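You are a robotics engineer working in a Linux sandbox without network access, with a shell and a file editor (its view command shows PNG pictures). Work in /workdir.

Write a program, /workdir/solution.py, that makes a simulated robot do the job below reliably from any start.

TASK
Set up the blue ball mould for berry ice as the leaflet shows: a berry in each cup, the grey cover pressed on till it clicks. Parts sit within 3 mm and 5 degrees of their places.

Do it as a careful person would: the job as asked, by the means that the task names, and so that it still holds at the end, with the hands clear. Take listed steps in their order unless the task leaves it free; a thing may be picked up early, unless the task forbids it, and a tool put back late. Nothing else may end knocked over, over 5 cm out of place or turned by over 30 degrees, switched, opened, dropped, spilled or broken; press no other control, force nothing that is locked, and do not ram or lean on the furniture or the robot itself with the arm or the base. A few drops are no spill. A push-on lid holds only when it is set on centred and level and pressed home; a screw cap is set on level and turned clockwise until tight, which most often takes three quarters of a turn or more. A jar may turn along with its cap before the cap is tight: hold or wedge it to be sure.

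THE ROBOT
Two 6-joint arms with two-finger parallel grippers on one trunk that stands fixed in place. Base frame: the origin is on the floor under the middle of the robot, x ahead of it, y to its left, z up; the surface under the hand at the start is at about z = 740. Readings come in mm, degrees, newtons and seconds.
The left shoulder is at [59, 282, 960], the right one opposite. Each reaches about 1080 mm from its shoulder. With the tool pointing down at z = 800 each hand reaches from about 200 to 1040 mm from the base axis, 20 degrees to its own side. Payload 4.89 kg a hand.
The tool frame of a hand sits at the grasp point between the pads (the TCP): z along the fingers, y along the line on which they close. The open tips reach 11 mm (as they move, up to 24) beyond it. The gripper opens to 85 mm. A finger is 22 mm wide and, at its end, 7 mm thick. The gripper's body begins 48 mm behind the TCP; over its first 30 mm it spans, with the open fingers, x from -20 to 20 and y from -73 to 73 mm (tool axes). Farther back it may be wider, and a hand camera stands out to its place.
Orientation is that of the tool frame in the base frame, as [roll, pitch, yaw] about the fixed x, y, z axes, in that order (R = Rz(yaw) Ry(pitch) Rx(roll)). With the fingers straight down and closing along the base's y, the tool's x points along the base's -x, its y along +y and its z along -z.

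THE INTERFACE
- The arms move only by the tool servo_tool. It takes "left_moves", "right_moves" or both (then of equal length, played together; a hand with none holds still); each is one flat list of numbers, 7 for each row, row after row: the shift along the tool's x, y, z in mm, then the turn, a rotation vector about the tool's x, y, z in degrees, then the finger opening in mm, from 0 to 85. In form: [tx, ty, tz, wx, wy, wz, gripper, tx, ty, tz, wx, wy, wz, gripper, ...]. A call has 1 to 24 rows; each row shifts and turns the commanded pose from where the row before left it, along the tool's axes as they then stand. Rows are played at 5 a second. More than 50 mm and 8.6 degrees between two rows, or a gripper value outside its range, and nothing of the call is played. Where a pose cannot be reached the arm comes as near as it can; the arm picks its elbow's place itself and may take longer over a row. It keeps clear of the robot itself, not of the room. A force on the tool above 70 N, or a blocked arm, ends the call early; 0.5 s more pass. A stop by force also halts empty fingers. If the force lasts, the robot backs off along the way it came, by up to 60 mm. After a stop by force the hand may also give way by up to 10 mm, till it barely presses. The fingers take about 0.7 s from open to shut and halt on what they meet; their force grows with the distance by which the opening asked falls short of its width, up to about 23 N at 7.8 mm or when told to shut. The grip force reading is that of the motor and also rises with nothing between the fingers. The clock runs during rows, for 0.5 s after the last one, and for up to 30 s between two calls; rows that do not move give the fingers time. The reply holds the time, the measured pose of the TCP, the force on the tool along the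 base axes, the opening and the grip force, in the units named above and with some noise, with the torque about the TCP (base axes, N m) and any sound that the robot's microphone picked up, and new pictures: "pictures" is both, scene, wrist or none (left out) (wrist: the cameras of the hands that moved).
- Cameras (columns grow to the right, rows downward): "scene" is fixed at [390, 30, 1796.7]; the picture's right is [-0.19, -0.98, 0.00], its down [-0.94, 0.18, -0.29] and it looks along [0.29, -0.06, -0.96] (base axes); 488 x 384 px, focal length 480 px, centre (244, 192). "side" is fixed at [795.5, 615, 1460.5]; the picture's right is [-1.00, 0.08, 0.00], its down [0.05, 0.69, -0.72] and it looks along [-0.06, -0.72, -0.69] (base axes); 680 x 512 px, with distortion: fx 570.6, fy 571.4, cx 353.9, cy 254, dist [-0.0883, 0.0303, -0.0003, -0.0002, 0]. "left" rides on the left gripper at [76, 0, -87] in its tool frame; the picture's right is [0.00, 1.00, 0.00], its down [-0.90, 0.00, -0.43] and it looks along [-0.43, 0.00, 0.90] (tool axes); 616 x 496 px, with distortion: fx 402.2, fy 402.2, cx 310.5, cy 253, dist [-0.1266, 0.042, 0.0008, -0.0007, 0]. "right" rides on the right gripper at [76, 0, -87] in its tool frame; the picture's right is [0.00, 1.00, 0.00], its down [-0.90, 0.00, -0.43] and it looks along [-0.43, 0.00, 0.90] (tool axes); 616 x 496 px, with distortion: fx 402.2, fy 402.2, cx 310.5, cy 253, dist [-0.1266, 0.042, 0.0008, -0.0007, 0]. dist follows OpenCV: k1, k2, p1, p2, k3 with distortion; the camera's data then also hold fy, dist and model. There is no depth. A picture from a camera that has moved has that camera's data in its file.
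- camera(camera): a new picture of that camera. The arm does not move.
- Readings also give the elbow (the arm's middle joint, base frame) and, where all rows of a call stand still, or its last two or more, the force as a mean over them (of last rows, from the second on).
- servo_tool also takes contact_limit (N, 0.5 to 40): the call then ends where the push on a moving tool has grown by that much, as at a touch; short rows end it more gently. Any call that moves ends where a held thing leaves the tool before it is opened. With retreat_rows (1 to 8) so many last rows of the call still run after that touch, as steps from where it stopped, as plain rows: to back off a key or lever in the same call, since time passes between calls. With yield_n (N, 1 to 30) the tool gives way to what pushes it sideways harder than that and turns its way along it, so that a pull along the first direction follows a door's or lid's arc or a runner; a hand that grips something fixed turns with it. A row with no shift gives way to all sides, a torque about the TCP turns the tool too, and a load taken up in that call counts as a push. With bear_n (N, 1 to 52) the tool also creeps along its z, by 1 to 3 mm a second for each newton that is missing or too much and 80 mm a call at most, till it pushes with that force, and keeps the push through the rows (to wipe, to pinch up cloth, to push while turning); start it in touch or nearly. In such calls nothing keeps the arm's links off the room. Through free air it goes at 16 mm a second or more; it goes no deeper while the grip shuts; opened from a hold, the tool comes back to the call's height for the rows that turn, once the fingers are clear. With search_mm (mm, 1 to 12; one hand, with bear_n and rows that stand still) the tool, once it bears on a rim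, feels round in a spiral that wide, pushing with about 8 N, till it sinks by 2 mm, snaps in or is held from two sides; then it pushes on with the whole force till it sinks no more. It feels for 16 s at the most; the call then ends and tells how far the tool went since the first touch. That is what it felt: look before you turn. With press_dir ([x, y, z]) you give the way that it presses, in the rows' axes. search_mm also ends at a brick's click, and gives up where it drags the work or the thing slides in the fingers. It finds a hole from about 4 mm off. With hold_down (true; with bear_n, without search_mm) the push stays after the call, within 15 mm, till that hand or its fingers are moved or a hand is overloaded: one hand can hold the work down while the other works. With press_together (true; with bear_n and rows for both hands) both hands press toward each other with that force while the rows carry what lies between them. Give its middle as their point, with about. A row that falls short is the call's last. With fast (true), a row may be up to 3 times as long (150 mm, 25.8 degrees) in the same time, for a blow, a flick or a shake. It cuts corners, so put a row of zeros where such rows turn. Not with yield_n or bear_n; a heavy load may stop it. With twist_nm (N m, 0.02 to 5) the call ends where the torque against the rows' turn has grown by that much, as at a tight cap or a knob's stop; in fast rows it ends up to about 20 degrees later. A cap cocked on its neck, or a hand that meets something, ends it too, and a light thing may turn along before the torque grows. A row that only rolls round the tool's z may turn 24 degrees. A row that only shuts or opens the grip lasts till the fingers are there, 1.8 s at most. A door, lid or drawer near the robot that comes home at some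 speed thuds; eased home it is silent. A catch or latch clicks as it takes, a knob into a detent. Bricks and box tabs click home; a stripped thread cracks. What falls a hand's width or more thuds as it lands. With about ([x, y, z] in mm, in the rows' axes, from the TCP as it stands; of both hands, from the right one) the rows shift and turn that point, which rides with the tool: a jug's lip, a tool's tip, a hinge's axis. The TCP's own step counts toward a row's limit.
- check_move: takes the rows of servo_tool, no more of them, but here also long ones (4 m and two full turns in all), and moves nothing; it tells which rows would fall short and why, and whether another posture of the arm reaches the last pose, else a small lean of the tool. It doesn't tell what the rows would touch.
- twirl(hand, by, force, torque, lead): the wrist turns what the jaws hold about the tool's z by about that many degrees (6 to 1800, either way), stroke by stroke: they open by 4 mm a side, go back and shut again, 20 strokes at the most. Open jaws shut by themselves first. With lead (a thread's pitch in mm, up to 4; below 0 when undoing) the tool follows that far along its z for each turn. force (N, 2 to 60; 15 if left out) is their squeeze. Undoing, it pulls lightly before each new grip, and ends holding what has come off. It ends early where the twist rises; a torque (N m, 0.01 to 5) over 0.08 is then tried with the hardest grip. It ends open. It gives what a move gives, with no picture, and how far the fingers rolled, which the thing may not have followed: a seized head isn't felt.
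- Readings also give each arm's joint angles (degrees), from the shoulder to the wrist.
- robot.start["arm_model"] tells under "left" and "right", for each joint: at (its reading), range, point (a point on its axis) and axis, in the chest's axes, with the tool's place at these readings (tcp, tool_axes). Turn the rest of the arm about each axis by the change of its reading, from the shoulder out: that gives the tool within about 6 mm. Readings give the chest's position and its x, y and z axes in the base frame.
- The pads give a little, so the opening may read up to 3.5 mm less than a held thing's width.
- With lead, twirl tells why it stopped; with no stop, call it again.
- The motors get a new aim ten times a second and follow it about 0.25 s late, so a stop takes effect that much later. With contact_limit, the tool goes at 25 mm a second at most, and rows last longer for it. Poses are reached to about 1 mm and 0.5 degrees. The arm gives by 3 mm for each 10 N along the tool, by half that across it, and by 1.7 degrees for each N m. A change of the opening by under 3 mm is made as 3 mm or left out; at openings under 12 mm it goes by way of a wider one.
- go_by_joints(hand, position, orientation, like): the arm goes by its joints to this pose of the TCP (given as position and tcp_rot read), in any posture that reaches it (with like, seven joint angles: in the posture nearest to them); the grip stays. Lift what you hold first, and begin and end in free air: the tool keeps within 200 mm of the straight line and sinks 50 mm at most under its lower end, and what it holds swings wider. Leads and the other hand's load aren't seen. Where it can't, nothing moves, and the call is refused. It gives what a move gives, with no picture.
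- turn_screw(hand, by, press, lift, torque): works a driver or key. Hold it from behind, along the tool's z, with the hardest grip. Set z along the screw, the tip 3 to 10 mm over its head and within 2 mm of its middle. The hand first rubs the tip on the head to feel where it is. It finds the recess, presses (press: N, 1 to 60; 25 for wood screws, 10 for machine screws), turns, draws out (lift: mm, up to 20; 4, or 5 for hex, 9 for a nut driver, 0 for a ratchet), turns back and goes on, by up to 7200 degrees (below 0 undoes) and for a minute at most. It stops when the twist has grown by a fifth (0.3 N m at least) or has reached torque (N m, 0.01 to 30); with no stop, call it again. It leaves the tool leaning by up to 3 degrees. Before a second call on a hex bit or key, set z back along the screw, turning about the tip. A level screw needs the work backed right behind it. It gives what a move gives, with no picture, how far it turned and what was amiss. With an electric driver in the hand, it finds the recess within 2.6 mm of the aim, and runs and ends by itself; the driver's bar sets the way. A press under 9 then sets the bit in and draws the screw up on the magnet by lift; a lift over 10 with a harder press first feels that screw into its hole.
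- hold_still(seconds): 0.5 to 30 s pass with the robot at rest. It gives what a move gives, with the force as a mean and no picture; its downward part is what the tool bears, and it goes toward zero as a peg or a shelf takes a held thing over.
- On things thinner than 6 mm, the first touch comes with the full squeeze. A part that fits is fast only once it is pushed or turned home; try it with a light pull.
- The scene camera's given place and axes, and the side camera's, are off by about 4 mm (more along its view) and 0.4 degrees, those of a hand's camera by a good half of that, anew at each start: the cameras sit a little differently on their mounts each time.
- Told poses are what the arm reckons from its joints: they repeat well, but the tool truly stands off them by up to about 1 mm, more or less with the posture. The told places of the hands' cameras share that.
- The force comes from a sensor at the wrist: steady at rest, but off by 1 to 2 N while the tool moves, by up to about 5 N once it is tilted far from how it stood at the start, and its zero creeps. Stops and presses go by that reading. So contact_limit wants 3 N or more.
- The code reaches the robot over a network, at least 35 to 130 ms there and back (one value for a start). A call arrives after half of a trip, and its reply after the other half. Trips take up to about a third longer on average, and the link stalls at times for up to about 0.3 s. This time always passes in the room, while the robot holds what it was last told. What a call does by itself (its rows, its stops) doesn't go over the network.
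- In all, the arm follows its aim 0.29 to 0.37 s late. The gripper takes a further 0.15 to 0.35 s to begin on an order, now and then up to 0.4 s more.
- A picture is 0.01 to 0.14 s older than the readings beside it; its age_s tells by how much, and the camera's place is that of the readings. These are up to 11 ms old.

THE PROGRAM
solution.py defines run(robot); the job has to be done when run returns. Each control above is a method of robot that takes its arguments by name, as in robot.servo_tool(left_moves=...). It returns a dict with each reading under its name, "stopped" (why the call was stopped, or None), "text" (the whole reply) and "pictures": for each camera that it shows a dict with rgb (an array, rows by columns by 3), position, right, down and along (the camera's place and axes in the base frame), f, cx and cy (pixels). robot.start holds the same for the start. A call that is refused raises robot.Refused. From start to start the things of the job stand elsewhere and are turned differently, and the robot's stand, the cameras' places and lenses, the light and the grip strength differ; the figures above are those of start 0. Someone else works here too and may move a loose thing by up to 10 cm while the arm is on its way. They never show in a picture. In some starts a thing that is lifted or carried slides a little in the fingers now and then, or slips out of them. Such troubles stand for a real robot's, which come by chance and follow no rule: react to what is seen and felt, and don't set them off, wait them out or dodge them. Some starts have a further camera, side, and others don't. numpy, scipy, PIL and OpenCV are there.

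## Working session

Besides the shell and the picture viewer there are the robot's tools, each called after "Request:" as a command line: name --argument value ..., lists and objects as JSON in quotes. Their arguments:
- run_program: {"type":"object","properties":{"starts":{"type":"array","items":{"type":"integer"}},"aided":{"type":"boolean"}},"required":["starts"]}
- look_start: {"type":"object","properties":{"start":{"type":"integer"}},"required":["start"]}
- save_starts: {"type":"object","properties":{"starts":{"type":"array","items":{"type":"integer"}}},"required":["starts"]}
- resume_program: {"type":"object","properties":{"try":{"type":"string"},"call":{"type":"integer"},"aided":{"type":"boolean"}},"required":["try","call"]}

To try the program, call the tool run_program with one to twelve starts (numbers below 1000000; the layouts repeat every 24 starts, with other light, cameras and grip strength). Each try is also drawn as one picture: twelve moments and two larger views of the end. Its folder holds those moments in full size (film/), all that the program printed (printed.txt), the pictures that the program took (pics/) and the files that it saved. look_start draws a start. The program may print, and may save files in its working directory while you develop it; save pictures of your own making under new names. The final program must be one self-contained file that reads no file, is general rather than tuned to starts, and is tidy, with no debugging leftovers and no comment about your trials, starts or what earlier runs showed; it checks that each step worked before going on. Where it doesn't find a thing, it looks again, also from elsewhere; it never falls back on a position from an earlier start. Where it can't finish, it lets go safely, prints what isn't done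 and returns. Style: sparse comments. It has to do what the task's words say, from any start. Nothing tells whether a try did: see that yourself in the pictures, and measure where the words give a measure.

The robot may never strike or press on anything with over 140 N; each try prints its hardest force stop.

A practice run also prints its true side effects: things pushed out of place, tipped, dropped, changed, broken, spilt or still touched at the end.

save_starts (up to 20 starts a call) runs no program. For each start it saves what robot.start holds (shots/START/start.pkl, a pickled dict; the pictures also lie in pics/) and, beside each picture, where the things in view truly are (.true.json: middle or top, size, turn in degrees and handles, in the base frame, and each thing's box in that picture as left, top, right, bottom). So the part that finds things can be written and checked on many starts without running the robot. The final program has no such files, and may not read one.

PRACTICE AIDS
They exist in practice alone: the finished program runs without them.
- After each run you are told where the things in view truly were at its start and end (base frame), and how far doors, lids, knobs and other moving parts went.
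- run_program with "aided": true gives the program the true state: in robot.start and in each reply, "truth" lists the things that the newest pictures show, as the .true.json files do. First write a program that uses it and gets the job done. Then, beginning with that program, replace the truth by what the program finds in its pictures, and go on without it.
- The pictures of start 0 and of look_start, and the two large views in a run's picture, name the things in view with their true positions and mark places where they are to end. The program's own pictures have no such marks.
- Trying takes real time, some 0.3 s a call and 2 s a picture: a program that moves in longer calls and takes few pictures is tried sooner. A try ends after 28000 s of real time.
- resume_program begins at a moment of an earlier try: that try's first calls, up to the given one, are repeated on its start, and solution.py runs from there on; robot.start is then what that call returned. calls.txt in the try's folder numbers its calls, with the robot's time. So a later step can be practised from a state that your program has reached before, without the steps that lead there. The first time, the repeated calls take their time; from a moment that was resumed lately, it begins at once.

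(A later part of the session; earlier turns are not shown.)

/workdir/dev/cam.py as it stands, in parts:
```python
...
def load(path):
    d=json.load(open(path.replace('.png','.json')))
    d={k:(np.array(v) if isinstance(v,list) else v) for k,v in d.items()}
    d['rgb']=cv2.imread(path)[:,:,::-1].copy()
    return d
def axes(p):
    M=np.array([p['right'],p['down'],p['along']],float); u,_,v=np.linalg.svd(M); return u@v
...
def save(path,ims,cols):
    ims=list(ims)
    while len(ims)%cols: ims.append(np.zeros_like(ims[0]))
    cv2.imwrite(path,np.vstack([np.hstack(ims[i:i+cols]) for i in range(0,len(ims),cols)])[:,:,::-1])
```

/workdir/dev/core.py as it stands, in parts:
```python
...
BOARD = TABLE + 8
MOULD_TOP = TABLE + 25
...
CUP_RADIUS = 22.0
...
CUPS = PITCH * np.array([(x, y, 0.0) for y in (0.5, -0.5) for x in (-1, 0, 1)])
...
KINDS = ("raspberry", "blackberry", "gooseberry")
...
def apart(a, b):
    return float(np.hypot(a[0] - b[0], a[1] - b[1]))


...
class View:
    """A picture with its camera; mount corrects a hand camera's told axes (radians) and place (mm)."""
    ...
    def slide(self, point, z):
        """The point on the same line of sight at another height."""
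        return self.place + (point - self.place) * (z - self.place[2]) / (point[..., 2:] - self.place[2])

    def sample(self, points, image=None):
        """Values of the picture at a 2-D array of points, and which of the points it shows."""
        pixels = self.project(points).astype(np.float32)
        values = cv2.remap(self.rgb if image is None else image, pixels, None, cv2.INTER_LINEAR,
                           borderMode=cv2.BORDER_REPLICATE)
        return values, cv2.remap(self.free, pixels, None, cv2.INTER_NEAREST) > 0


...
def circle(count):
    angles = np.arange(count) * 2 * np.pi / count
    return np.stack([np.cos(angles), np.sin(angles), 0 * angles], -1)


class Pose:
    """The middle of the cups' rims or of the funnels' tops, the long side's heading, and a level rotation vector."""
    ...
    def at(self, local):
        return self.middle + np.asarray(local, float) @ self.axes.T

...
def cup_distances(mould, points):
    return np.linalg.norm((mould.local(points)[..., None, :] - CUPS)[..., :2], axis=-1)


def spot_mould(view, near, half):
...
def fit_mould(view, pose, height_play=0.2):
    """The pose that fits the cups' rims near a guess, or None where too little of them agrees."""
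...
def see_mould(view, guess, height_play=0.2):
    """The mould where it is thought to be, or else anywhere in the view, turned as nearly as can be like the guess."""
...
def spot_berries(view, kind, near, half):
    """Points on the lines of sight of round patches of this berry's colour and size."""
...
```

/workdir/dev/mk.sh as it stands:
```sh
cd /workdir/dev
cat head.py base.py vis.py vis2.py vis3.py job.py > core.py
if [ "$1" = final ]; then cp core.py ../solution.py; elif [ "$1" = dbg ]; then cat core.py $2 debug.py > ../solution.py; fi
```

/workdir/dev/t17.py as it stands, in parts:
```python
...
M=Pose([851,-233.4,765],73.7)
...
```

```bash
cd /workdir && sed -n '426,516p' runs/030_start15/log.txt | cut -c1-220; ls runs/030_start15 runs/030_start15/pics | head -30
```

```text
211  382.2 INSPECT | 0r [0.2 0.4] T[ 0.5 -1. ]t0 | 1b [1.3 0.1] T[ 1.7 -1.4]t99 | 2g [-4.5 -1.7] T[-5.1 -2.8]t100 | 4b [-1.4 -0.4] T[-0.7 -1.6]t82 | 5r [ 0.7 -0.2] T[ 0.5 -1. ]t0
212  384.9     . r n9 g28 [879.5 -26.1 811.1] w28.1 gf0 F[ 0.6 -0.8  0. ]
213  385.8     . r n1 g28 [879.6 -26.3 810.8] w28.1 gf0 F[ 0.5 -0.8  0. ] pic
213  385.8 see_mould(V213,P([830.8 -60.2 765. ],8.1,[0. 0.])) -> P([831.4 -60.1 765. ],8.1,[0. 0.])
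214  387.9     . r n7 g28 [879.9 -26.4 786.8] w28.1 gf0 F[-1.2 -1.4  1.1]
214  387.9 feel(right,[880.4 -26.  786.5]) -> 0.73
215  389.3     . r n3 g25 [880.  -26.5 786.8] w25.0 gf0 F[ 0.3 -1.3 -0.3]
216  390.4     . r n2 g25 [879.9 -25.4 783.1] w25.0 gf0 F[-0.3 -0.5  2.1]
216  390.4 feel(right,[880.4 -26.  782.6]) -> 0.96
217  392.8     . r n3 g12 [880.5 -26.3 784.9] w16.8 gf14 F[-0.1 -1.4  6. ] HELD [ 5.8  0.5 30.9] t96
218  393.9     . r n1 g12 [880.4 -25.8 787.4] w11.3 gf2 F[ 0.7 -2.3  2.3] STOP stopped in row 1 (right hand): the held thing left the tool; the commanded pose is now the measured one
219  394.8     . r n1 g12 [880.6 -25.9 816.9] w10.5 gf0 F[ 0.2 -0.4 -0.7]
219  394.8 pinch_in_cup(,2) -> False
220  396.3     . r n4 g85 [831.5 -60.3 924.8] w85.0 gf0 F[ 0.4 -1.5  0. ]
221  397.3     . r n1 g85 [831.2 -60.1 925.6] w85.0 gf0 F[ 0.4 -1.4 -0.2] pic
221  397.3 see_mould(V221,P([831.4 -60.1 765. ],8.1,[0. 0.]),0.20) -> P([830.9 -59.8 765. ],8.3,[0. 0.])
221  397.3 see_mould(V221,P([830.9 -59.8 765. ],8.3,[0. 0.])) -> P([830.9 -59.8 765. ],8.3,[0. 0.])
221  397.3 cup_contents(V221,P([830.9 -59.8 765. ],8.3,[0. 0.])) -> [raspberry,blackberry,gooseberry,empty,blackberry,raspberry]
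221  397.3 long_axis(V221,[828.2 -33.3 755. ]) -> 178.58
221  397.3 long_axis(V221,[833.5 -86.4 755. ]) -> -177.72
222  399.8     . r n8 g85 [831.2 -59.6 894.9] w85.0 gf0 F[ 0.6 -1.4  0.2]
223  400.7     . r n1 g85 [831.3 -59.5 895. ] w85.0 gf0 F[ 0.7 -1.4  0.5] pic
223  400.7 see_mould(V223,P([830.9 -59.8 765. ],8.3,[0. 0.])) -> P([830.9 -59.7 765. ],8.3,[0. 0.])
223  400.7 cup_contents(V223,P([830.9 -59.7 765. ],8.3,[0. 0.])) -> [raspberry,blackberry,gooseberry,empty,blackberry,raspberry]
224  404.8     . r n16 g85 [830.8 -59.4 895.2] w85.0 gf0 F[ 0.5 -0.9 -0.1]
225  405.8     . r n1 g85 [830.8 -59.4 895.3] w85.0 gf0 F[ 0.4 -1.  -0.1] pic
225  405.8 see_mould(V225,P([830.9 -59.8 765. ],8.3,[0. 0.])) -> P([831.1 -59.8 765. ],8.3,[0. 0.])
225  405.8 cup_contents(V225,P([831.1 -59.8 765. ],8.3,[0. 0.])) -> [raspberry,blackberry,gooseberry,empty,blackberry,raspberry]
225  405.8 INSPECT | 0r [0.3 0.5] T[ 0.5 -1. ]t0 | 1b [1.2 0.1] T[ 1.7 -0.4]t99 | 2g [-4.6 -1.6] T[-5.1 -2.8]t100 | 4b [-1.2 -0.2] T[-0.7 -1.6]t82 | 5r [ 0.6 -0. ] T[ 0.5 -0. ]t0
226  408.4     . r n9 g28 [879.5 -25.2 811.6] w28.9 gf0 F[ 0.2 -1.4 -0.1]
227  409.4     . r n1 g28 [879.4 -25.3 811.3] w28.9 gf0 F[ 0.4 -1.6  0.3] pic
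227  409.4 see_mould(V227,P([830.9 -59.8 765. ],8.3,[0. 0.])) -> P([831.5 -59.5 765. ],8.3,[0. 0.])
228  411.5   TRUTH frozen blackberry [833.0, -87.0, 753.0] yaw -76.0 tilt 82
228  411.5     . r n7 g28 [881.  -25.6 788.4] w28.9 gf0 F[-0.2 -1.6  2.9]
228  411.5 feel(right,[880.5 -25.5 786.5]) -> 2.01
229  412.9     . r n3 g25 [880.9 -25.6 787.2] w25.0 gf0 F[ 0.6 -1.2  0.8]
230  414.0     . r n2 g25 [881.  -25.  784.1] w25.0 gf0 F[-0.4 -1.   2.6]
230  414.0 feel(right,[880.5 -25.5 782.6]) -> 1.64
231  415.3     . r n3 g22 [881.1 -25.2 782.9] w21.8 gf0 F[ 1.1 -1.6  2.3]
232  416.3     . r n1 g22 [880.6 -25.7 782.7] w22.2 gf2 F[ 1.6 -2.4  3.6]
232  416.3 feel(right,[880.5 -25.5 781.8]) -> 0.96
233  418.6     . r n3 g12 [880.4 -26.  784.6] w17.2 gf14 F[ 1.3 -2.   5.8] HELD [ 6.3  0.9 30.6] t100
234  419.6     . r n1 g12 [879.9 -25.8 786.6] w12.9 gf4 F[ 1.  -1.3  3.6]
235  420.9     . r n1 g12 [879.6 -25.6 815. ] w12.5 gf0 F[ 0.5 -1.2 -0.4] STOP stopped in row 1 (right hand): the held thing left the tool; the commanded pose is now the measured one
235  420.9 pinch_in_cup(,2) -> False
236  423.1     . r n4 g85 [831.3 -59.8 924.6] w85.0 gf0 F[ 0.5 -1.  -0.4]
237  424.1     . r n1 g85 [831.3 -59.8 924.6] w85.0 gf0 F[ 0.3 -0.8 -0.5] pic
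237  424.1 see_mould(V237,P([831.5 -59.5 765. ],8.3,[0. 0.]),0.20) -> P([830.9 -59.6 765. ],8.3,[0. 0.])
237  424.1 see_mould(V237,P([830.9 -59.6 765. ],8.3,[0. 0.])) -> P([830.9 -59.6 765. ],8.3,[0. 0.])
237  424.1 cup_contents(V237,P([830.9 -59.6 765. ],8.3,[0. 0.])) -> [raspberry,blackberry,gooseberry,empty,blackberry,raspberry]
237  424.1 long_axis(V237,[828.2 -33.2 755. ]) -> -176.21
237  424.1 long_axis(V237,[833.7 -86.6 755. ]) -> -175.90
238  426.8     . r n9 g85 [831.2 -59.9 895.6] w85.0 gf0 F[ 0.  -0.9  0.7]
239  427.7     . r n1 g85 [831.3 -59.8 895.6] w85.0 gf0 F[-0.2 -0.9  0.6] pic
239  427.7 see_mould(V239,P([830.9 -59.6 765. ],8.3,[0. 0.])) -> P([831.3 -59.4 765. ],8.3,[0. 0.])
239  427.7 cup_contents(V239,P([831.3 -59.4 765. ],8.3,[0. 0.])) -> [raspberry,blackberry,gooseberry,empty,blackberry,raspberry]
240  431.8     . r n16 g85 [831.6 -59.7 895.2] w85.0 gf0 F[ 0.6 -1.4 -0.3]
241  432.7     . r n1 g85 [831.6 -59.8 895.1] w85.0 gf0 F[ 0.4 -1.7  0.2] pic
241  432.7 see_mould(V241,P([830.9 -59.6 765. ],8.3,[0. 0.])) -> P([830.9 -59.7 765. ],8.3,[0. 0.])
241  432.7 cup_contents(V241,P([830.9 -59.7 765. ],8.3,[0. 0.])) -> [raspberry,blackberry,gooseberry,empty,blackberry,raspberry]
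241  432.7 INSPECT | 0r [0.2 0.3] T[ 0.5 -1. ]t0 | 1b [1.1 0.1] T[ 1.7 -0.4]t99 | 2g [-4.9 -1.1] T[-5.1 -1.8]t100 | 4b [-1.2 -0.6] T[-0.7 -0.6]t82 | 5r [ 0.8 -0.1] T[ 0.5 -0. ]t0
242  435.8     . r n11 g28 [879.7 -24.9 811.4] w28.1 gf0 F[ 0.4 -1.5 -0.1]
243  436.7     . r n1 g28 [879.7 -24.9 811.6] w28.1 gf0 F[ 0.4 -1.5 -0.1] pic
243  436.7 see_mould(V243,P([830.9 -59.6 765. ],8.3,[0. 0.])) -> P([831.2 -59.3 765. ],8.3,[0. 0.])
244  438.9     . r n7 g28 [879.6 -25.1 786.5] w28.1 gf0 F[ 0.4 -1.2 -0.1]
244  438.9 feel(right,[880.1 -25.3 786.5]) -> 0.57
245  440.3     . r n3 g25 [879.6 -25.1 786.6] w25.4 gf0 F[ 0.4 -1.4 -0.2]
246  441.6     . r n2 g25 [880.3 -25.7 784.2] w25.4 gf0 F[ 0.  -1.3  0.1] STOP stopped in row 2 (right hand): the force on the tool changed by as much as was asked; the commanded pose now l
246  441.6 feel(right,[880.1 -25.3 782.6]) -> 1.64
247  442.9     . r n3 g22 [880.3 -25.6 784.3] w21.8 gf0 F[ 0.3 -1.2 -0.1]
248  443.8     . r n1 g22 [880.2 -25.2 782.5] w22.2 gf0 F[-0.2 -0.7  2.2]
248  443.8 feel(right,[880.1 -25.3 781.8]) -> 0.74
249  446.4   TRUTH frozen blackberry [830.0, -86.0, 753.0] yaw -63.0 tilt 99
249  446.4     . r n3 g12 [880.5 -25.9 785.2] w16.8 gf15 F[ 0.3 -1.2  4.5] HELD [ 6.4  0.3 31.2] t94
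250  448.1     . r n1 g12 [880.2 -25.7 787.4] w12.1 gf1 F[ 0.3 -1.7  2.9] STOP stopped in row 1 (right hand): the held thing left the tool; the commanded pose is now the measured one
251  449.0     . r n1 g12 [879.7 -26.  817.1] w12.1 gf0 F[ 0.8 -1.  -0.7]
251  449.0 pinch_in_cup(,2) -> False
252  451.2     . r n4 g85 [831.8 -59.  925.1] w84.6 gf0 F[ 0.7 -0.5 -0.6]
253  452.1     . r n1 g85 [831.8 -59.  925.1] w84.6 gf0 F[ 0.7 -0.6 -0.6] pic
253  452.1 see_mould(V253,P([831.2 -59.3 765. ],8.3,[0. 0.]),0.20) -> P([831.2 -59.8 765. ],8.2,[0. 0.])
253  452.1 see_mould(V253,P([831.2 -59.8 765. ],8.2,[0. 0.])) -> P([831.2 -59.8 765. ],8.2,[0. 0.])
253  452.1 cup_contents(V253,P([831.2 -59.8 765. ],8.2,[0. 0.])) -> [raspberry,blackberry,gooseberry,empty,blackberry,raspberry]
253  452.1 long_axis(V253,[829.  -33.4 755. ]) -> 177.64
253  452.1 long_axis(V253,[831.  -86.3 755. ]) -> -166.39
254  454.6     . r n8 g85 [830.7 -59.4 894.4] w84.6 gf0 F[ 0.2 -1.  -0.1]
255  455.6     . r n1 g85 [830.8 -59.4 894.6] w84.6 gf0 F[ 0.1 -0.8 -0.3] pic
255  455.6 see_mould(V255,P([831.2 -59.8 765. ],8.2,[0. 0.])) -> P([831.3 -59.8 765. ],8.2,[0. 0.])
255  455.6 cup_contents(V255,P([831.3 -59.8 765. ],8.2,[0. 0.])) -> [raspberry,blackberry,gooseberry,empty,blackberry,raspberry]
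255  455.6 INSPECT | 0b [-11.4   6. ] T[55.5  7. ]t99 | 1b [ 1.5 -0. ] T[ 2.7 -0.4]t99 | 2g [-4.8 -2.3] T[-5.1 -3.8]t99 | 4b [-4.  -0.1] T[-3.7 -0.6]t99 | 5r [ 0.6 -0. ] T[ 0.5 -0. ]t0 SHARED {0}
256  457.9     . r n7 g85 [740.1  39.5 967.4] w84.6 gf0 F[ 1.2 -1.2 -0.7]
257  458.8     . r n1 g85 [740.3  39.5 967.5] w84.6 gf0 F[ 1.  -1.4 -0.5] pic
runs/030_start15:
calls.txt
film
film.png
log.txt
pics
printed.txt
solution.py

runs/030_start15/pics:
000_left.json
000_left.png
000_right.json
000_right.png
000_scene.json
000_scene.png
000_side.json
000_side.png
006_scene.json
006_scene.png
009_right.json
009_right.png
011_right.json
011_right.png
014_right.json
014_right.png
016_right.json
016_right.png
019_right.json
019_right.png
```

```bash
cd /workdir && ls runs/030_start15/pics | grep -E "^(25[0-9]|22[0-9]|56[0-9]|66[0-9])" | grep png; cat dev/mont.py; cat > dev/t27.py <<'E'
import sys, json, numpy as np, cv2
from PIL import Image
fs=sys.argv[2:]
ims=[]
for f in fs:
    im=np.array(Image.open(f).convert('RGB'))
    ims.append(cv2.resize(im[130:400,120:500],None,fx=2,fy=2,interpolation=cv2.INTER_CUBIC))
while len(ims)%2: ims.append(ims[0]*0)
Image.fromarray(np.vstack([np.hstack(ims[i:i+2]) for i in range(0,len(ims),2)])).save(sys.argv[1])
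E
```

```text
250_right.png
252_right.png
561_right.png
661_right.png
663_right.png
669_right.png
import sys, numpy as np, cv2
out, cols, scale, flip = sys.argv[1], int(sys.argv[2]), float(sys.argv[3]), int(sys.argv[4])
ims=[]
for f in sys.argv[5:]:
    im=cv2.imread(f)
    if flip: im=im[::-1,::-1].copy()
    im=cv2.resize(im,None,fx=scale,fy=scale,interpolation=cv2.INTER_CUBIC if scale>1 else cv2.INTER_AREA)
    cv2.putText(im,'/'.join(f.split('/')[-3::2]),(4,16),0,0.5,(0,0,255),1)
    ims.append(im)
h=max(i.shape[0] for i in ims); w=max(i.shape[1] for i in ims)
ims=[cv2.copyMakeBorder(i,0,h-i.shape[0],0,w-i.shape[1],0) for i in ims]
while len(ims)%cols: ims.append(np.zeros_like(ims[0]))
cv2.imwrite(out,np.vstack([np.hstack(ims[i:i+cols]) for i in range(0,len(ims),cols)]))
```

```bash
cd /workdir && ls runs/030_start15/pics | grep png | tr '\n' ' ' | cut -c1-1500; echo; sed -n '250,258p' runs/030_start15/calls.txt | cut -c1-200; cat dev/data.py | head -40
```

```text
000_left.png 000_right.png 000_scene.png 000_side.png 006_scene.png 009_right.png 011_right.png 014_right.png 016_right.png 019_right.png 021_right.png 024_right.png 031_right.png 039_right.png 044_left.png 047_left.png 049_left.png 065_right.png 068_right.png 075_right.png 083_right.png 085_right.png 102_right.png 107_left.png 110_left.png 112_left.png 127_right.png 129_right.png 136_right.png 143_right.png 148_left.png 150_left.png 152_left.png 166_right.png 168_right.png 178_right.png 181_right.png 183_right.png 185_right.png 187_right.png 190_right.png 201_right.png 203_right.png 210_right.png 216_right.png 218_right.png 231_right.png 233_right.png 235_right.png 245_right.png 247_right.png 250_right.png 252_right.png 260_right.png 262_right.png 265_right.png 267_right.png 277_right.png 280_right.png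 282_right.png 284_right.png 295_right.png 297_right.png 299_right.png 301_right.png 314_right.png 316_right.png 318_right.png 320_right.png 333_right.png 335_right.png 337_right.png 339_right.png 348_right.png 350_right.png 352_right.png 354_right.png 363_right.png 365_right.png 367_right.png 369_right.png 378_right.png 381_right.png 383_right.png 385_right.png 395_right.png 397_right.png 400_right.png 402_right.png 410_right.png 412_right.png 414_right.png 416_right.png 426_right.png 428_right.png 430_right.png 432_right.png 442_right.png 445_right.png 447_right.png 449_right.png 458_right.png 460_right.png 462_right.png 464_right.png 477_right.png 479_right.png 481_right.png

250 448.1 s servo_tool
251 449.0 s servo_tool
252 451.2 s servo_tool
253 452.1 s servo_tool
254 454.6 s servo_tool
255 455.6 s servo_tool
256 457.9 s servo_tool
257 458.8 s servo_tool
258 461.2 s servo_tool
import json, glob, os, numpy as np, sys
sys.path.insert(0,'/workdir/dev')
from cam import load, save, plan, grid
def items(run):
    log=json.load(open(run+'/log.json'))
    files=sorted(f for f in glob.glob(run+'/pics/*.png') if not os.path.basename(f).startswith('000'))
    assert len(files)==len(log),(len(files),len(log))
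    for e,f in zip(log,files):
        e['file']=f; e['pic']=load(f)
    return log
```

```bash
cd /workdir && cat dev/cam.py | head -40; cat > dev/pm.py <<'E'
import glob, os, re, sys
sys.path.insert(0,'/workdir/dev')
def picmap(run):
    calls=[int(l.split()[0]) for l in open(run+'/log.txt') if re.search(r'    \. .* pic',l)]
    files=sorted((f for f in glob.glob(run+'/pics/*.png') if not os.path.basename(f).startswith('000') and 'scene' not in f), key=lambda f:int(os.path.basename(f).split('_')[0]))
    assert len(files)==len(calls),(len(files),len(calls))
    return dict(zip(calls,files))
if __name__=='__main__':
    m=picmap(sys.argv[1]); print(*[m[int(c)] for c in sys.argv[2:]])
E
python3 dev/pm.py runs/030_start15 253 255 564 665; python3 dev/t27.py /tmp/a.png $(python3 dev/pm.py runs/030_start15 253 255 564 665)
```

```text
import numpy as np, cv2, json
def load(path):
    d=json.load(open(path.replace('.png','.json')))
    d={k:(np.array(v) if isinstance(v,list) else v) for k,v in d.items()}
    d['rgb']=cv2.imread(path)[:,:,::-1].copy()
    return d
def axes(p):
    M=np.array([p['right'],p['down'],p['along']],float); u,_,v=np.linalg.svd(M); return u@v
def project(p,P):
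    q=(np.asarray(P,float)-p['position'])@axes(p).T
    x,y=q[...,0]/q[...,2],q[...,1]/q[...,2]
    k1,k2,p1,p2,k3=p.get('dist',np.zeros(5))
    r=x*x+y*y; g=1+r*(k1+r*(k2+r*k3))
    return np.stack([p['f']*(x*g+2*p1*x*y+p2*(r+2*x*x))+p['cx'],p.get('fy',p['f'])*(y*g+p1*(r+2*y*y)+2*p2*x*y)+p['cy']],-1)
def plan(p,c,z,yaw=0,size=(220,170),res=0.25):
    w,h=int(size[0]/res),int(size[1]/res)
    u,v=np.meshgrid((np.arange(w)-w/2)*res,-(np.arange(h)-h/2)*res)
    a=np.radians(yaw)
    P=np.stack([c[0]+u*np.cos(a)-v*np.sin(a),c[1]+u*np.sin(a)+v*np.cos(a),np.full_like(u,z)],-1)
    m=project(p,P).astype(np.float32)
    return cv2.remap(p['rgb'],m[...,0],m[...,1],cv2.INTER_CUBIC)
def grid(im,res=0.25,step=10):
    im=im.copy(); h,w=im.shape[:2]; o=im.copy()
    for k in range(-20,21):
        cv2.line(o,(int(w/2+k*step/res),0),(int(w/2+k*step/res),h),(255,255,0) if k else (255,0,0),1)
        cv2.line(o,(0,int(h/2+k*step/res)),(w,int(h/2+k*step/res)),(255,255,0) if k else (255,0,0),1)
    return cv2.addWeighted(im,0.7,o,0.3,0)
def save(path,ims,cols):
    ims=list(ims)
    while len(ims)%cols: ims.append(np.zeros_like(ims[0]))
    cv2.imwrite(path,np.vstack([np.hstack(ims[i:i+cols]) for i in range(0,len(ims),cols)])[:,:,::-1])
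runs/030_start15/pics/295_right.png runs/030_start15/pics/297_right.png runs/030_start15/pics/620_right.png runs/030_start15/pics/723_right.png
```

View /tmp/a.png

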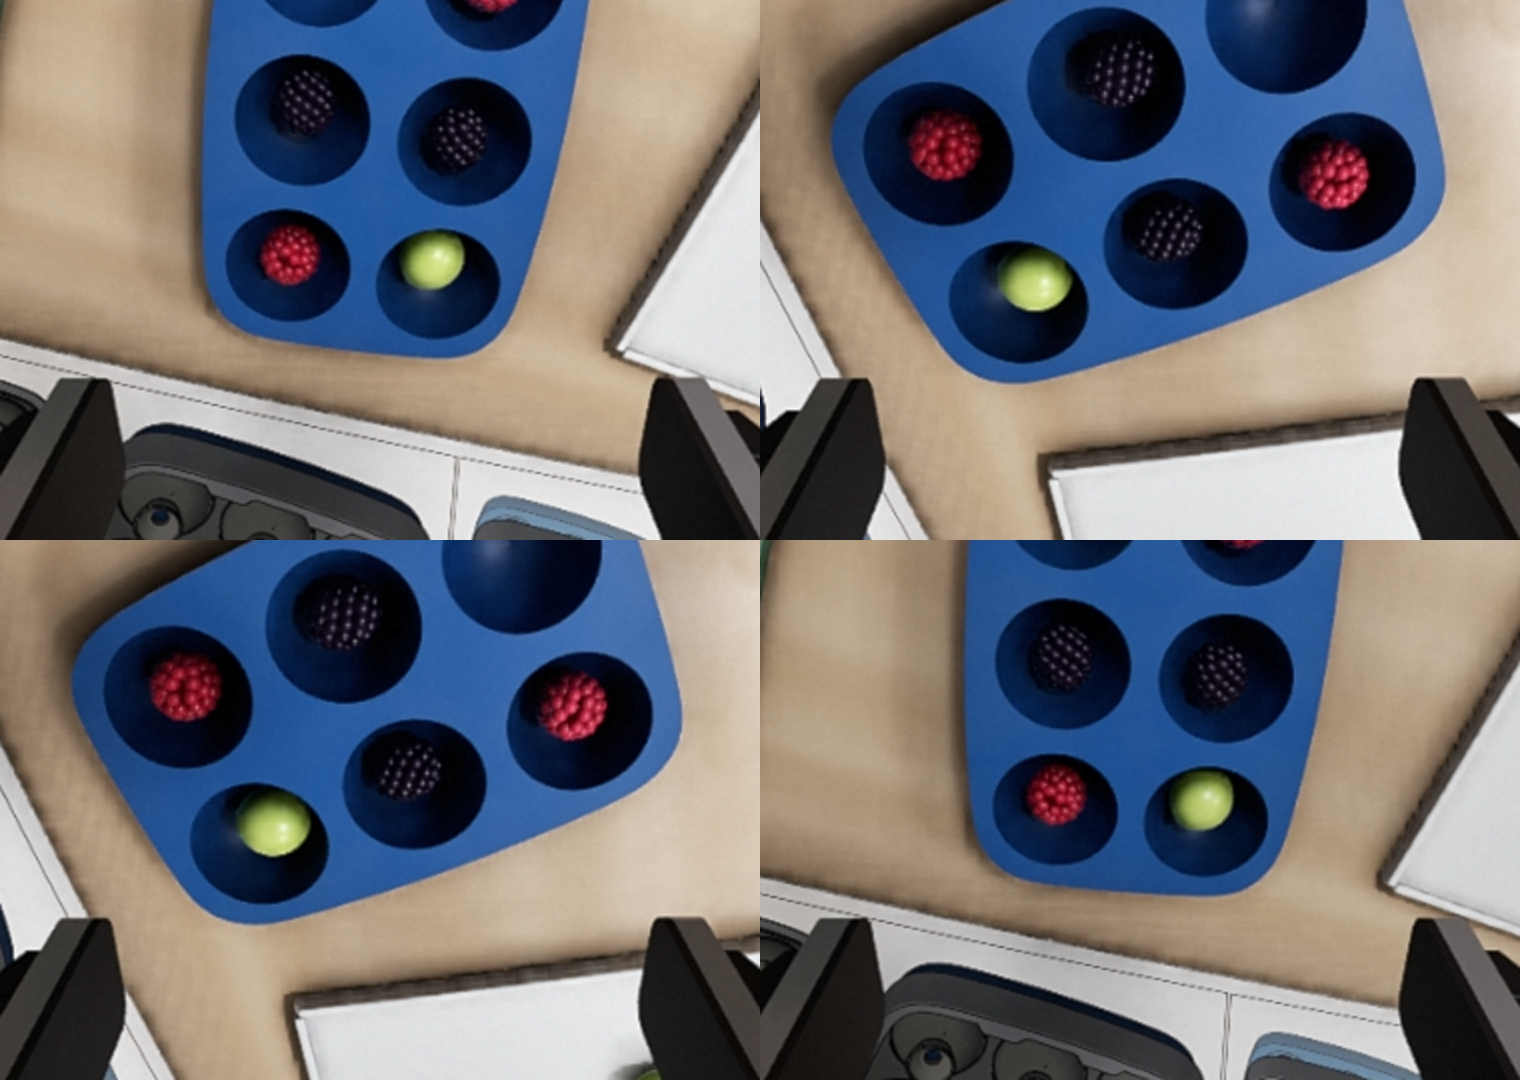

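```bash
cd /workdir && python3 - <<'E'
import json,glob
f=glob.glob('shots/3/pics/*scene*.true.json')[0]
d=json.load(open(f))
for t in (d if isinstance(d,list) else d.get('things',d)):
    if 'frozen' in t['name']: print(t)
E
cat dev/t26.py | head -50; grep -h SHARED runs/029*/log.txt runs/030*/log.txt | grep -o -E "[0-5][rbg] \[[^]]*\] T\[[^]]*\]t[0-9]+|SHARED.*" | awk '{printf "%s ", $0} /SHARED/{print ""}' | cut -c1-250 | head -40
```

```text
{'name': 'frozen raspberry', 'centre': [979.0, 93.0, 751.0], 'size': [22.0, 21.0, 22.0], 'yaw': -99.0, 'tilt': 0, 'foot_top_z': [740.0, 762.0], 'box': [126, 213, 135, 222]}
{'name': 'frozen raspberry', 'centre': [764.0, 28.0, 759.0], 'size': [22.0, 21.0, 22.0], 'yaw': 52.0, 'tilt': 0, 'foot_top_z': [748.0, 770.0], 'box': [203, 252, 212, 261]}
{'name': 'frozen blackberry', 'centre': [960.0, -79.0, 750.0], 'size': [21.0, 20.0, 24.0], 'yaw': 25.0, 'tilt': 99, 'foot_top_z': [735.0, 765.0], 'box': [180, 173, 189, 182]}
{'name': 'frozen blackberry', 'centre': [825.0, -30.0, 758.0], 'size': [21.0, 20.0, 24.0], 'yaw': -10.0, 'tilt': 99, 'foot_top_z': [746.0, 769.0], 'box': [202, 219, 211, 228]}
{'name': 'frozen gooseberry', 'centre': [891.0, 85.0, 760.0], 'size': [23.0, 22.0, 24.0], 'yaw': 9.0, 'tilt': 0, 'foot_top_z': [748.0, 772.0], 'box': [151, 233, 160, 243]}
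{'name': 'frozen gooseberry', 'centre': [807.0, 120.0, 760.0], 'size': [23.0, 22.0, 24.0], 'yaw': 156.0, 'tilt': 0, 'foot_top_z': [748.0, 772.0], 'box': [163, 267, 173, 276]}
from t3 import *
import pickle,glob
from cam import load
def measure(view,mould,cup):
    rim=mould.at(CUPS[cup]); plan=Plan(view,rim-4*UP,26,0.5)
    rgb=cv2.GaussianBlur(plan.rgb,None,2)
    near=(np.linalg.norm(plan.points-rim,axis=-1)<26)&plan.seen&mould.covers(view.slide(plan.points,MOULD_TOP),0.98)
    disc=cv2.getStructuringElement(cv2.MORPH_ELLIPSE,(17,17))
    masks=[cv2.morphologyEx((m&near).astype(np.uint8),cv2.MORPH_OPEN,disc)>0 for m in berry_colours(view,rgb).values()]
    areas=sorted(m.sum()/4 for m in masks); m=np.any(masks,axis=0)
    sd=np.sqrt(np.linalg.eigvalsh(np.cov(plan.points[m][:,:2].T))[1]) if m.sum()>9 else 0
    n=sum(apart(view.slide(p,761),rim)<24 for k in KINDS for p in spot_berries(view,k,view.slide(rim,755),40))
    return [areas[2],areas[1],sd,n]
P=[];S=[]
for r in ('029_start4','029_start11','029_start23'):
    for k,(pic,mount,hand,T,mid,yaw) in enumerate(pickle.load(open(f'runs/{r}/views.pkl','rb'))):
        v=View(pic,mount,hand); M=see_mould(v,Pose(mid,yaw)); P+=[measure(v,M,c) for c in (0,2,4)]
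print(*np.round(P,1).T[1:],sep='\n');print('pairs min',np.min(P,0),np.median(P,0))
for r in sorted(glob.glob('runs/018_*')+glob.glob('runs/020_*')):
    S=[]
    for f in sorted(glob.glob(r+'/pics/*_right.png'))[8:-9]:
        pic=load(f)
        if not 990<pic['position'][2]<1030: continue
        v=View(pic); M=spot_mould(v,v.slide(v.place+100*v.axes[2],765),120); M=M and fit_mould(v,M,20)
        if M: M=Pose(v.slide(M.middle,765),M.yaw); S+=[measure(v,M,c) for c in range(6)]
    print(r,len(S),np.max(S,0))
0b [-11.4   6. ] T[55.5  7. ]t99 1b [ 1.5 -0. ] T[ 2.7 -0.4]t99 2g [-4.8 -2.3] T[-5.1 -3.8]t99 4b [-4.  -0.1] T[-3.7 -0.6]t99 5r [ 0.6 -0. ] T[ 0.5 -0. ]t0 SHARED {0} 
0g [ 2.8 14.2] T[ 1.8 12. ]t57 1b [ 1.  -0.3] T[ 1.2 -1.3]t99 2g [-4.  -1.5] T[-4.5 -2.7]t100 4b [-0.3 -0.5] T[-0.2 -1.7]t99 5r [ 0.1 -0.5] T[-0.8 -1. ]t0 SHARED {0} 
0b [-11.5   4.3] T[54.8  8. ]t99 1b [ 1.4 -0.3] T[ 2.2 -0.3]t99 2g [-4.1 -1.4] T[-4.5 -2.7]t100 4b [-0.4 -0.9] T[-0.2 -0.7]t99 5r [ 0.1 -0.4] T[-0.8 -1. ]t0 SHARED {0} 
0b [-12.1   4.9] T[55.1  8. ]t99 1b [1.8 0.1] T[ 2.6 -1.2]t99 2g [-4.2 -1.4] T[-3.9 -2.5]t100 3g [-2.4  4.7] T[-1.1  3.5]t100 4b [-0.1 -0.4] T[ 0.4 -0.8]t99 5r [-0.9 -0.6] T[-1.1 -1. ]t0 SHARED {0} 
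0g [-7.7 10.3] T[-9.4 10.1]t43 1b [0.  1.4] T[0.3 0.4]t99 2g [0.4 1.2] T[-0.9  0.7]t0 4b [-1.9  0.3] T[-2.3 -0.4]t99 5r [-0.2 -2.3] T[-0.6 -2.1]t101 SHARED {0} 
0b [-2.9 14. ] T[-4.9 12.6]t124 1b [-0.6  1. ] T[ 0.5 -0.3]t99 5r [0.6 0.6] T[0.9 0.4]t0 SHARED {0} 
0r [ 1.7 -6.3] T[ 2.1 -8.4]t0 1b [-0.6  1.1] T[ 0.5 -0.3]t99 5b [-12.1   6.9] T[48.9 57.4]t99 SHARED {5} 
0r [ 1.4 -1.8] T[ 2.1 -2. ]t0 1b [-0.6  0.8] T[0.4 0.1]t99 5b [-11.8   6.6] T[49.9 57. ]t99 SHARED {5} 
```

```bash
cd /workdir && grep -n -E "INSPECT|DROP|take_out|pinch_in_cup|roll|SHARED" runs/030_start7/log.txt | sed -E 's/ +/ /g' | cut -c1-230 | head -80
```

```text
39: 15 32.1 INSPECT
89: 43 85.3 DROP at row 2 of 6
104: 50 97.6 INSPECT
124: 60 113.9 DROP at row 0 of 3
139: 67 126.2 INSPECT
159: 77 142.5 DROP at row 0 of 3
174: 84 154.7 INSPECT
207:100 180.0 INSPECT | 0r [-0.1 1.1] T[0.6 1.1]t101
256:128 234.2 DROP at row 2 of 8
271:135 246.6 INSPECT | 0r [-0.2 1.1] T[0.6 1.1]t101
304:151 272.8 INSPECT | 0r [-0.1 1.1] T[0.6 1.1]t101 | 5r [-5.3 -2.4] T[-6.6 -3.1]t82
317:158 282.7 pinch_in_cup(,5) -> True
331:165 291.6 INSPECT | 0r [ 5.9 -2.8] T[ 6.6 -2.9]t101 | 5r [-3.6 5. ] T[-4.6 4.9]t101
343:172 301.8 pinch_in_cup(,0) -> True
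355:179 311.2 INSPECT | 0r [ 0.8 -1.7] T[ 1.4 -2.9]t101 | 5r [-3.4 5. ] T[-4.4 4.9]t101
368:187 323.3 pinch_in_cup(,5) -> False
374:189 327.0 INSPECT | 0r [ 0.9 -1.7] T[ 1.6 -1.9]t101 | 5r [-4.4 4.1] T[-5.6 3.9]t101
386:196 337.4 pinch_in_cup(,5) -> True
399:203 346.0 INSPECT | 0r [ 0.7 -1.7] T[ 1.6 -1.9]t101 | 5r [4.1 4.2] T[4.4 3.9]t101
412:211 356.8 pinch_in_cup(,5) -> False
419:214 360.7 INSPECT | 0r [ 0.9 -2.1] T[ 1.6 -2.9]t101 | 5r [ 6.5 -0.8] T[ 6.4 -2.1]t101
431:222 372.7 pinch_in_cup(,0) -> False
438:225 377.7 INSPECT | 0r [ 1.2 -2.1] T[ 2.6 -2.9]t101 | 5r [ 6.5 -0.8] T[ 7.4 -2.1]t101
450:232 388.6 pinch_in_cup(,0) -> True
464:239 398.4 INSPECT | 0r [ 0.2 -0.7] T[ 0.6 -0.9]t101 | 5r [ 5.8 -0.9] T[ 6.4 -2.1]t101
477:247 408.6 pinch_in_cup(,5) -> False
484:250 413.1 INSPECT | 0r [ 0.3 -0.7] T[ 1.6 -0.9]t101 | 5r [6.1 0.2] T[ 6.4 -0.1]t101
498:259 425.5 pinch_in_cup(,5) -> False
504:261 428.2 INSPECT | 0r [ 0.3 -0.7] T[ 0.6 -0.9]t101 | 5r [5.7 0.4] T[ 6.4 -0.1]t101
517:269 439.9 pinch_in_cup(,5) -> False
524:271 443.0 INSPECT | 0r [ 0.3 -0.7] T[ 0.6 -0.9]t101 | 5r [-5.1 -1.1] T[-5.6 -1.1]t101
536:279 454.0 pinch_in_cup(,5) -> False
542:281 456.4 INSPECT | 0r [ 0.4 -0.9] T[ 0.6 -1.9]t101 | 5r [-5.9 0.5] T[-7.6 0.9]t100
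556:290 468.9 pinch_in_cup(,5) -> False
562:292 471.9 INSPECT | 0r [ 0.1 -0.8] T[ 0.6 -1.9]t101 | 5r [-5.3 0.3] T[-6.6 -0.1]t101
576:301 485.2 pinch_in_cup(,5) -> False
582:303 489.1 INSPECT | 0r [ 0.2 -0.8] T[ 1.6 -1.9]t101 | 5r [-5.1 0.4] T[-5.6 0.9]t101
596:312 502.6 pinch_in_cup(,5) -> False
602:314 506.4 INSPECT | 0r [ 0. -0.8] T[ 0.6 -1.9]t101 | 5r [-4.7 0.2] T[-5.6 -0.1]t101
615:321 516.4 pinch_in_cup(,5) -> True
630:328 525.6 INSPECT | 0r [ 0.2 -1.5] T[ 1.6 -1.9]t101 | 5r [-0.3 -2.3] T[ 0.4 -2.1]t101
683:356 577.8 DROP at row 0 of 6
698:363 590.1 INSPECT | 0r [ 0.2 -1.5] T[ 1.6 -1.9]t101 | 5r [-0.2 -2.3] T[ 0.4 -2.1]t101
732:379 616.5 INSPECT | 0r [ 0.1 -1.6] T[ 1.6 -1.9]t101 | 1b [-0.1 1.4] T[0.3 0.4]t99 | 5r [-0.2 -2.2] T[ 0.4 -2.1]t101
784:407 672.8 DROP at row 2 of 7
800:414 685.5 INSPECT | 0r [ 0.3 -1.6] T[ 1.6 -1.9]t101 | 1b [-0. 1.4] T[0.3 0.4]t99 | 5r [-0.3 -2.3] T[ 0.4 -2.1]t101
859:444 737.0 INSPECT | 0r [ 0.3 -1.5] T[ 0.6 -1.9]t101 | 1b [-0. 1.3] T[0.3 0.4]t99 | 4b [-1.5 0.2] T[-2.3 -0.4]t99 | 5r [-0.2 -2.3] T[-0.6 -2.1]t101
924:478 799.1 INSPECT | 0r [ 0.2 -1.5] T[ 0.6 -1.9]t101 | 1b [0. 1.3] T[0.3 0.4]t99 | 2g [0.4 1.3] T[-0.9 0.7]t0 | 4b [-1.7 -0.1] T[-2.3 -0.4]t99 | 5r [-0.3 -2.5] T[-0.6 -2.1]t101
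972:506 854.9 DROP at row 5 of 7
981:509 858.8 INSPECT | 0g [-7.7 10.3] T[-9.4 10.1]t43 | 1b [0. 1.4] T[0.3 0.4]t99 | 2g [0.4 1.2] T[-0.9 0.7]t0 | 4b [-1.9 0.3] T[-2.3 -0.4]t99 | 5r [-0.2 -2.3] T[-0.6 -2.1]t101 SHARED {0}
998:518 872.9 pinch_in_cup(,0) -> True
1009:523 882.5 take_out(,0) -> None
1025:529 894.4 INSPECT | 0r [ 5.3 -4.3] T[ 5.6 -4.9]t101 | 1b [-0.2 1.3] T[0.3 0.4]t99 | 2g [0.4 1.3] T[-0.9 0.7]t0 | 4b [-1.6 0.2] T[-2.3 -0.4]t99 | 5r [-0.3 -2.3] T[-0.6 -2.1]t101
1037:537 904.8 pinch_in_cup(,0) -> False
1053:543 917.1 INSPECT | 0r [ 4.5 -5.1] T[ 5.6 -5.9]t109 | 1b [-0.3 1.3] T[0.3 0.4]t99 | 2g [0.4 1.3] T[0.1 0.7]t0 | 4b [-2.1 0.1] T[-1.3 -0.4]t99 | 5r [-0.4 -2.3] T[ 0.4 -2.1]t101
1066:550 927.0 pinch_in_cup(,0) -> True
1090:561 945.8 INSPECT | 0r [-0.6 -3.9] T[-0.4 -4.9]t101 | 1b [0.1 1.6] T[0.3 0.4]t99 | 2g [1. 1.2] T[ 0.1 -0.3]t0 | 4b [-2.2 0.1] T[-2.3 -0.4]t99 | 5r [-0.1 -2.3] T[ 0.4 -2.1]t101
1105:569 959.9 pinch_in_cup(,0) -> False
1122:576 973.4 INSPECT | 0r [ 0. -3.7] T[ 0.6 -4.9]t101 | 1b [0.6 1.6] T[1.3 0.4]t99 | 2g [0.7 1.2] T[ 0.1 -0.3]t0 | 4b [-2.2 0.1] T[-2.3 -1.4]t99 | 5r [-0.2 -2.3] T[-0.6 -3.1]t101
1133:583 985.6 pinch_in_cup(,0) -> True
1157:594 1003.8 INSPECT | 0r [-0.1 -0.3] T[ 0.4 -1.9]t101 | 1b [0.7 1.7] T[0.9 0.3]t99 | 2g [0.8 1.4] T[0.4 0.5]t0 | 4b [-2.3 0.1] T[-1.9 -1.3]t99 | 5r [ 0. -2.1] T[ 0.6 -3.1]t101
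1168:601 1014.6 pinch_in_cup(,4) -> True
1192:612 1032.7 INSPECT | 0r [-0.3 -0.3] T[ 0.4 -1.9]t101 | 1b [0.7 1.7] T[1.9 0.3]t99 | 2g [0.7 1.3] T[0.4 0.5]t0 | 4b [-0.4 -0.1] T[ 0.1 -1.3]t99 | 5r [-0.3 -2.2] T[ 0.6 -2.1]t101
1227:628 1059.3 INSPECT | 0r [-0.2 -0.1] T[ 1.4 -0.9]t101 | 1b [0.6 1.7] T[1.9 0.3]t99 | 2g [0.8 1.5] T[0.4 0.5]t0 | 3g [0.7 3.5] T[1.6 3.5]t100 | 4b [-0.5 -0.1] T[ 0.1 -0.3]t99 | 5r [-0.3 -2.2] T[ 0.6 -2.1]t101
1239:636 1071.4 pinch_in_cup(,3) -> False
1249:639 1075.8 INSPECT | 0r [-0. -0.] T[ 0.4 -0.9]t101 | 1b [0.7 1.5] T[0.9 0.3]t99 | 2g [0.3 1. ] T[-0.6 0.5]t0 | 3g [-1.1 3.7] T[-1.4 3.5]t100 | 4b [-0.6 0. ] T[-0.9 -0.3]t99 | 5r [-0.5 -2.4] T[-1.4 -2.1]t101
1261:647 1088.4 pinch_in_cup(,3) -> False
1269:649 1092.5 INSPECT | 0r [0.1 0.1] T[ 0.4 -0.9]t101 | 1b [0.9 1.6] T[0.9 0.3]t99 | 2g [0.4 0.9] T[-0.6 -0.5]t0 | 3g [-1.8 4.4] T[-1.4 3.5]t128 | 4b [-0.9 0. ] T[-0.9 -0.3]t99 | 5r [-0.6 -2.4] T[-0.4 -3.1]t101
1282:657 1105.7 pinch_in_cup(,3) -> False
1290:659 1109.3 INSPECT | 0r [0.4 0.2] T[ 0.4 -0.9]t101 | 1b [1.1 1.9] T[0.9 0.3]t99 | 2g [0.4 0.9] T[-0.6 -0.5]t0 | 3g [1.5 5.7] T[1.6 4.5]t100 | 4b [-0.7 0.2] T[-0.9 -1.3]t99 | 5r [-0.6 -2.4] T[-1.4 -3.1]t101
1302:666 1119.6 pinch_in_cup(,1) -> True
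1318:673 1129.0 INSPECT | 0r [0.3 0.2] T[ 0.4 -0.9]t101 | 1b [-0.8 -0.2] T[-0.1 -1.7]t99 | 2g [0.2 1.3] T[-0.6 0.5]t0 | 3g [1.5 5.7] T[1.6 5.5]t100 | 4b [-0.9 0.1] T[-0.9 -0.3]t99 | 5r [-0.7 -2.1] T[-0.4 -2.1]t101
1331:680 1139.3 pinch_in_cup(,3) -> True
1348:687 1148.7 INSPECT | 0r [0.5 0.3] T[ 1.4 -0.9]t101 | 1b [-0.6 -0.2] T[-0.1 -1.7]t99 | 2g [0. 1.2] T[-0.6 -0.5]t0 | 3g [ 2. -1.2] T[ 2.6 -2.5]t100 | 4b [-0.8 0.1] T[ 0.1 -1.3]t99 | 5r [-0.8 -2.1] T[-0.4 -3.1]t101
```

```bash
cd /workdir && head -12 dev/t3.py; cat > dev/t28.py <<'E'
from t3 import *
import pickle,glob
from cam import load
from pm import picmap
def gaps(view,mould):
    sights = [(kind, view.slide(sight, MOULD_TOP - 4)) for kind in KINDS
              for sight in spot_berries(view, kind, view.slide(mould.middle, BOARD + 7), 100)]
    out=[]
    for cup, rim in enumerate(mould.at(CUPS)):
        inside = sorted((b for b in sights if apart(b[1], rim) < CUP_RADIUS), key=lambda b: apart(b[1], rim))
        if len(inside)>1: out.append((cup,inside[0][0][0]+inside[-1][0][0],round(apart(inside[0][1],inside[-1][1]),1)))
    return out
for r in ('029_start4','029_start11','029_start23'):
    print(r,[gaps(v,see_mould(v,Pose(mid,yaw))) for pic,mount,hand,T,mid,yaw in pickle.load(open(f'runs/{r}/views.pkl','rb')) for v in [View(pic,mount,hand)]])
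for r in ('030_start15','030_start7','030_start9'):
    m=picmap('runs/'+r)
    for l in open('runs/'+r+'/log.txt'):
        if 'SHARED' in l:
            n=int(l.split()[0]); v=View(load(m[n])); M=spot_mould(v,v.slide(v.place+100*v.axes[2],765),120); M=fit_mould(v,M,20); M=Pose(v.slide(M.middle,765),M.yaw)
            print(r,n,gaps(v,M))
E
sh dev/mk.sh; python3 dev/t28.py
```

```text
from data import *
from core import *
import time
np.set_printoptions(precision=2,suppress=True,linewidth=200)
def mkview(e,mount=np.zeros(6)):
    hand=None
    if 'pos' in e: hand=(np.array(e['pos']),Rotation.from_euler('xyz',e['rot'],degrees=True).as_matrix(),e['width'])
    return View(e['pic'],mount,hand)
def tget(e,k): return [t for t in e['truth'] if k in t['name']]
if __name__=='__main__':
  mounts={}
  for s in (2,3,6,8,16,22):
029_start4 [[(0, 'rb', 14.2), (4, 'bg', 20.6)], [(0, 'rb', 17.0), (2, 'rg', 20.8), (4, 'bg', 19.3)], [(0, 'rb', 14.1), (2, 'rg', 19.4), (4, 'bg', 21.1)], [(0, 'rb', 14.4), (2, 'gr', 18.4), (4, 'bg', 20.9)]]
029_start11 [[(0, 'gb', 20.6), (2, 'rb', 17.3), (4, 'rg', 22.1)], [(0, 'gb', 19.9), (2, 'rb', 18.0), (4, 'rg', 21.4)], [(0, 'gb', 20.4), (2, 'rb', 16.4), (4, 'rg', 21.8)], [(0, 'gb', 20.8), (2, 'rb', 16.8), (4, 'rg', 22.9)]]
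029_start23 [[(0, 'rb', 17.8), (2, 'gg', 14.0), (4, 'rb', 16.9)], [(0, 'rb', 18.1), (2, 'gg', 19.9), (4, 'rb', 17.2)], [(0, 'rb', 19.3), (4, 'rb', 17.4)], [(0, 'rb', 17.9), (2, 'gg', 15.8), (4, 'rb', 16.5)]]
030_start15 255 []
030_start15 528 [(0, 'rg', 19.8)]
030_start15 564 [(0, 'rb', 13.5)]
030_start15 665 []
030_start7 509 [(0, 'rg', 20.0)]
030_start9 243 [(5, 'rb', 19.5)]
030_start9 263 [(0, 'rb', 13.7)]
030_start9 279 []
```

```bash
cd /workdir && cat > dev/t29.py <<'E'
from t3 import *
import pickle,glob
from cam import load
from pm import picmap
def stats(view,p):
    disc=np.array([circle(24)*r for r in (1,2.5,4,5.5)])
    rgb,_=view.sample(p+disc); rgb=rgb.reshape(-1,3)
    g=cv2.GaussianBlur(view.rgb,None,1.0); rg,_=view.sample(p+disc,g); rg=rg.reshape(-1,3)
    return np.round([*np.median(rg,0)/view.white*100, np.percentile(rgb[:,1],90)/view.white*100, view.white],1)
def bs(view,mould):
    out=[]
    for s in spot_berries(view,'blackberry',view.slide(mould.middle, BOARD + 7), 100):
        d=cup_distances(mould,view.slide(s,761))
        if d.min()<22: out.append((int(d.argmin()),round(d.min()),stats(view,s)))
    return out
for r in ('029_start4','029_start11','029_start23'):
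    for pic,mount,hand,T,mid,yaw in pickle.load(open(f'runs/{r}/views.pkl','rb'))[:3]:
        v=View(pic,mount,hand); print(r,*bs(v,see_mould(v,Pose(mid,yaw))))
for r in ('030_start15','030_start7','030_start9'):
    m=picmap('runs/'+r)
    for l in open('runs/'+r+'/log.txt'):
        if 'SHARED' in l:
            n=int(l.split()[0]); v=View(load(m[n])); M=spot_mould(v,v.slide(v.place+100*v.axes[2],765),120); M=fit_mould(v,M,20); M=Pose(v.slide(M.middle,765),M.yaw)
            print(r,n,*bs(v,M))
E
python3 dev/t29.py
```

```text
029_start4 (4, 10, array([ 15.3,  12.7,  20.7,  27.1, 255. ], dtype=float32)) (0, 11, array([ 17.7,  13.6,  23.4,  31.9, 255. ], dtype=float32))
029_start4 (4, 10, array([ 11.6,   9.6,  17.1,  25.3, 246. ], dtype=float32)) (0, 14, array([ 13.4,  10. ,  18.1,  26.9, 246. ], dtype=float32))
029_start4 (4, 10, array([ 15.1,  12.5,  20.7,  30.6, 242. ], dtype=float32)) (0, 11, array([ 16.7,  13. ,  22.5,  30.6, 242. ], dtype=float32))
029_start11 (2, 11, array([ 14.8,  10.7,  19.3,  25.1, 203. ], dtype=float32)) (0, 12, array([ 14.2,  10.8,  18.9,  25.7, 203. ], dtype=float32))
029_start11 (2, 11, array([  9.4,   6.4,  13.2,  21. , 204. ], dtype=float32)) (0, 11, array([ 11.3,   8.4,  15.4,  20. , 204. ], dtype=float32))
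029_start11 (2, 10, array([ 14.1,   9.8,  18.7,  26.6, 191. ], dtype=float32)) (0, 12, array([ 13.3,   8.9,  17.7,  22.8, 191. ], dtype=float32))
029_start23 (4, 11, array([ 18.9,  13.5,  20.9,  29.3, 238. ], dtype=float32)) (0, 10, array([ 18.2,  14. ,  19.7,  27.3, 238. ], dtype=float32))
029_start23 (4, 10, array([ 15.9,  10.3,  17.3,  26.4, 228. ], dtype=float32)) (0, 10, array([ 14.2,   9.6,  15.1,  28.7, 228. ], dtype=float32))
029_start23 (4, 11, array([ 17.8,  12.1,  19.5,  28.2, 236. ], dtype=float32)) (0, 11, array([ 17. ,  12.3,  18.1,  26.9, 236. ], dtype=float32))
030_start15 255 (1, 4, array([ 10.7,   8.3,  14. ,  22.3, 221. ], dtype=float32)) (4, 7, array([ 12. ,   9.2,  15.7,  22.1, 221. ], dtype=float32))
030_start15 528 (1, 3, array([ 10.7,   8.1,  13.9,  20.6, 216. ], dtype=float32)) (4, 5, array([ 12.2,   9.1,  15.6,  23.6, 216. ], dtype=float32))
030_start15 564 (1, 4, array([ 10.9,   8.9,  14.3,  21. , 218. ], dtype=float32)) (4, 4, array([ 11.4,   8.7,  14.9,  18.8, 218. ], dtype=float32)) (0, 11, array([  1.1,   0.9,   2.3,   1.4, 218. ], dtype=float32))
030_start15 665 (1, 2, array([ 11.2,   8.6,  14.7,  19.7, 203. ], dtype=float32)) (4, 5, array([ 11.6,   8.9,  15.6,  25.2, 203. ], dtype=float32))
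030_start7 509 (4, 6, array([ 15.2,  11.7,  19.2,  18. , 220. ], dtype=float32)) (1, 4, array([ 14.4,  10.7,  18.6,  25.8, 220. ], dtype=float32))
030_start9 243 (4, 6, array([ 13.4,   9.2,  15.1,  25.4, 211. ], dtype=float32)) (5, 14, array([ 12.6,   8.9,  14.2,  21.1, 211. ], dtype=float32))
030_start9 263 (4, 5, array([ 11.2,   7.5,  12.7,  23.9, 223. ], dtype=float32)) (0, 14, array([  0.7,   0.7,   1.6,   1.4, 223. ], dtype=float32))
030_start9 279 (4, 5, array([ 11.5,   7.8,  13.5,  25.6, 221. ], dtype=float32))
```

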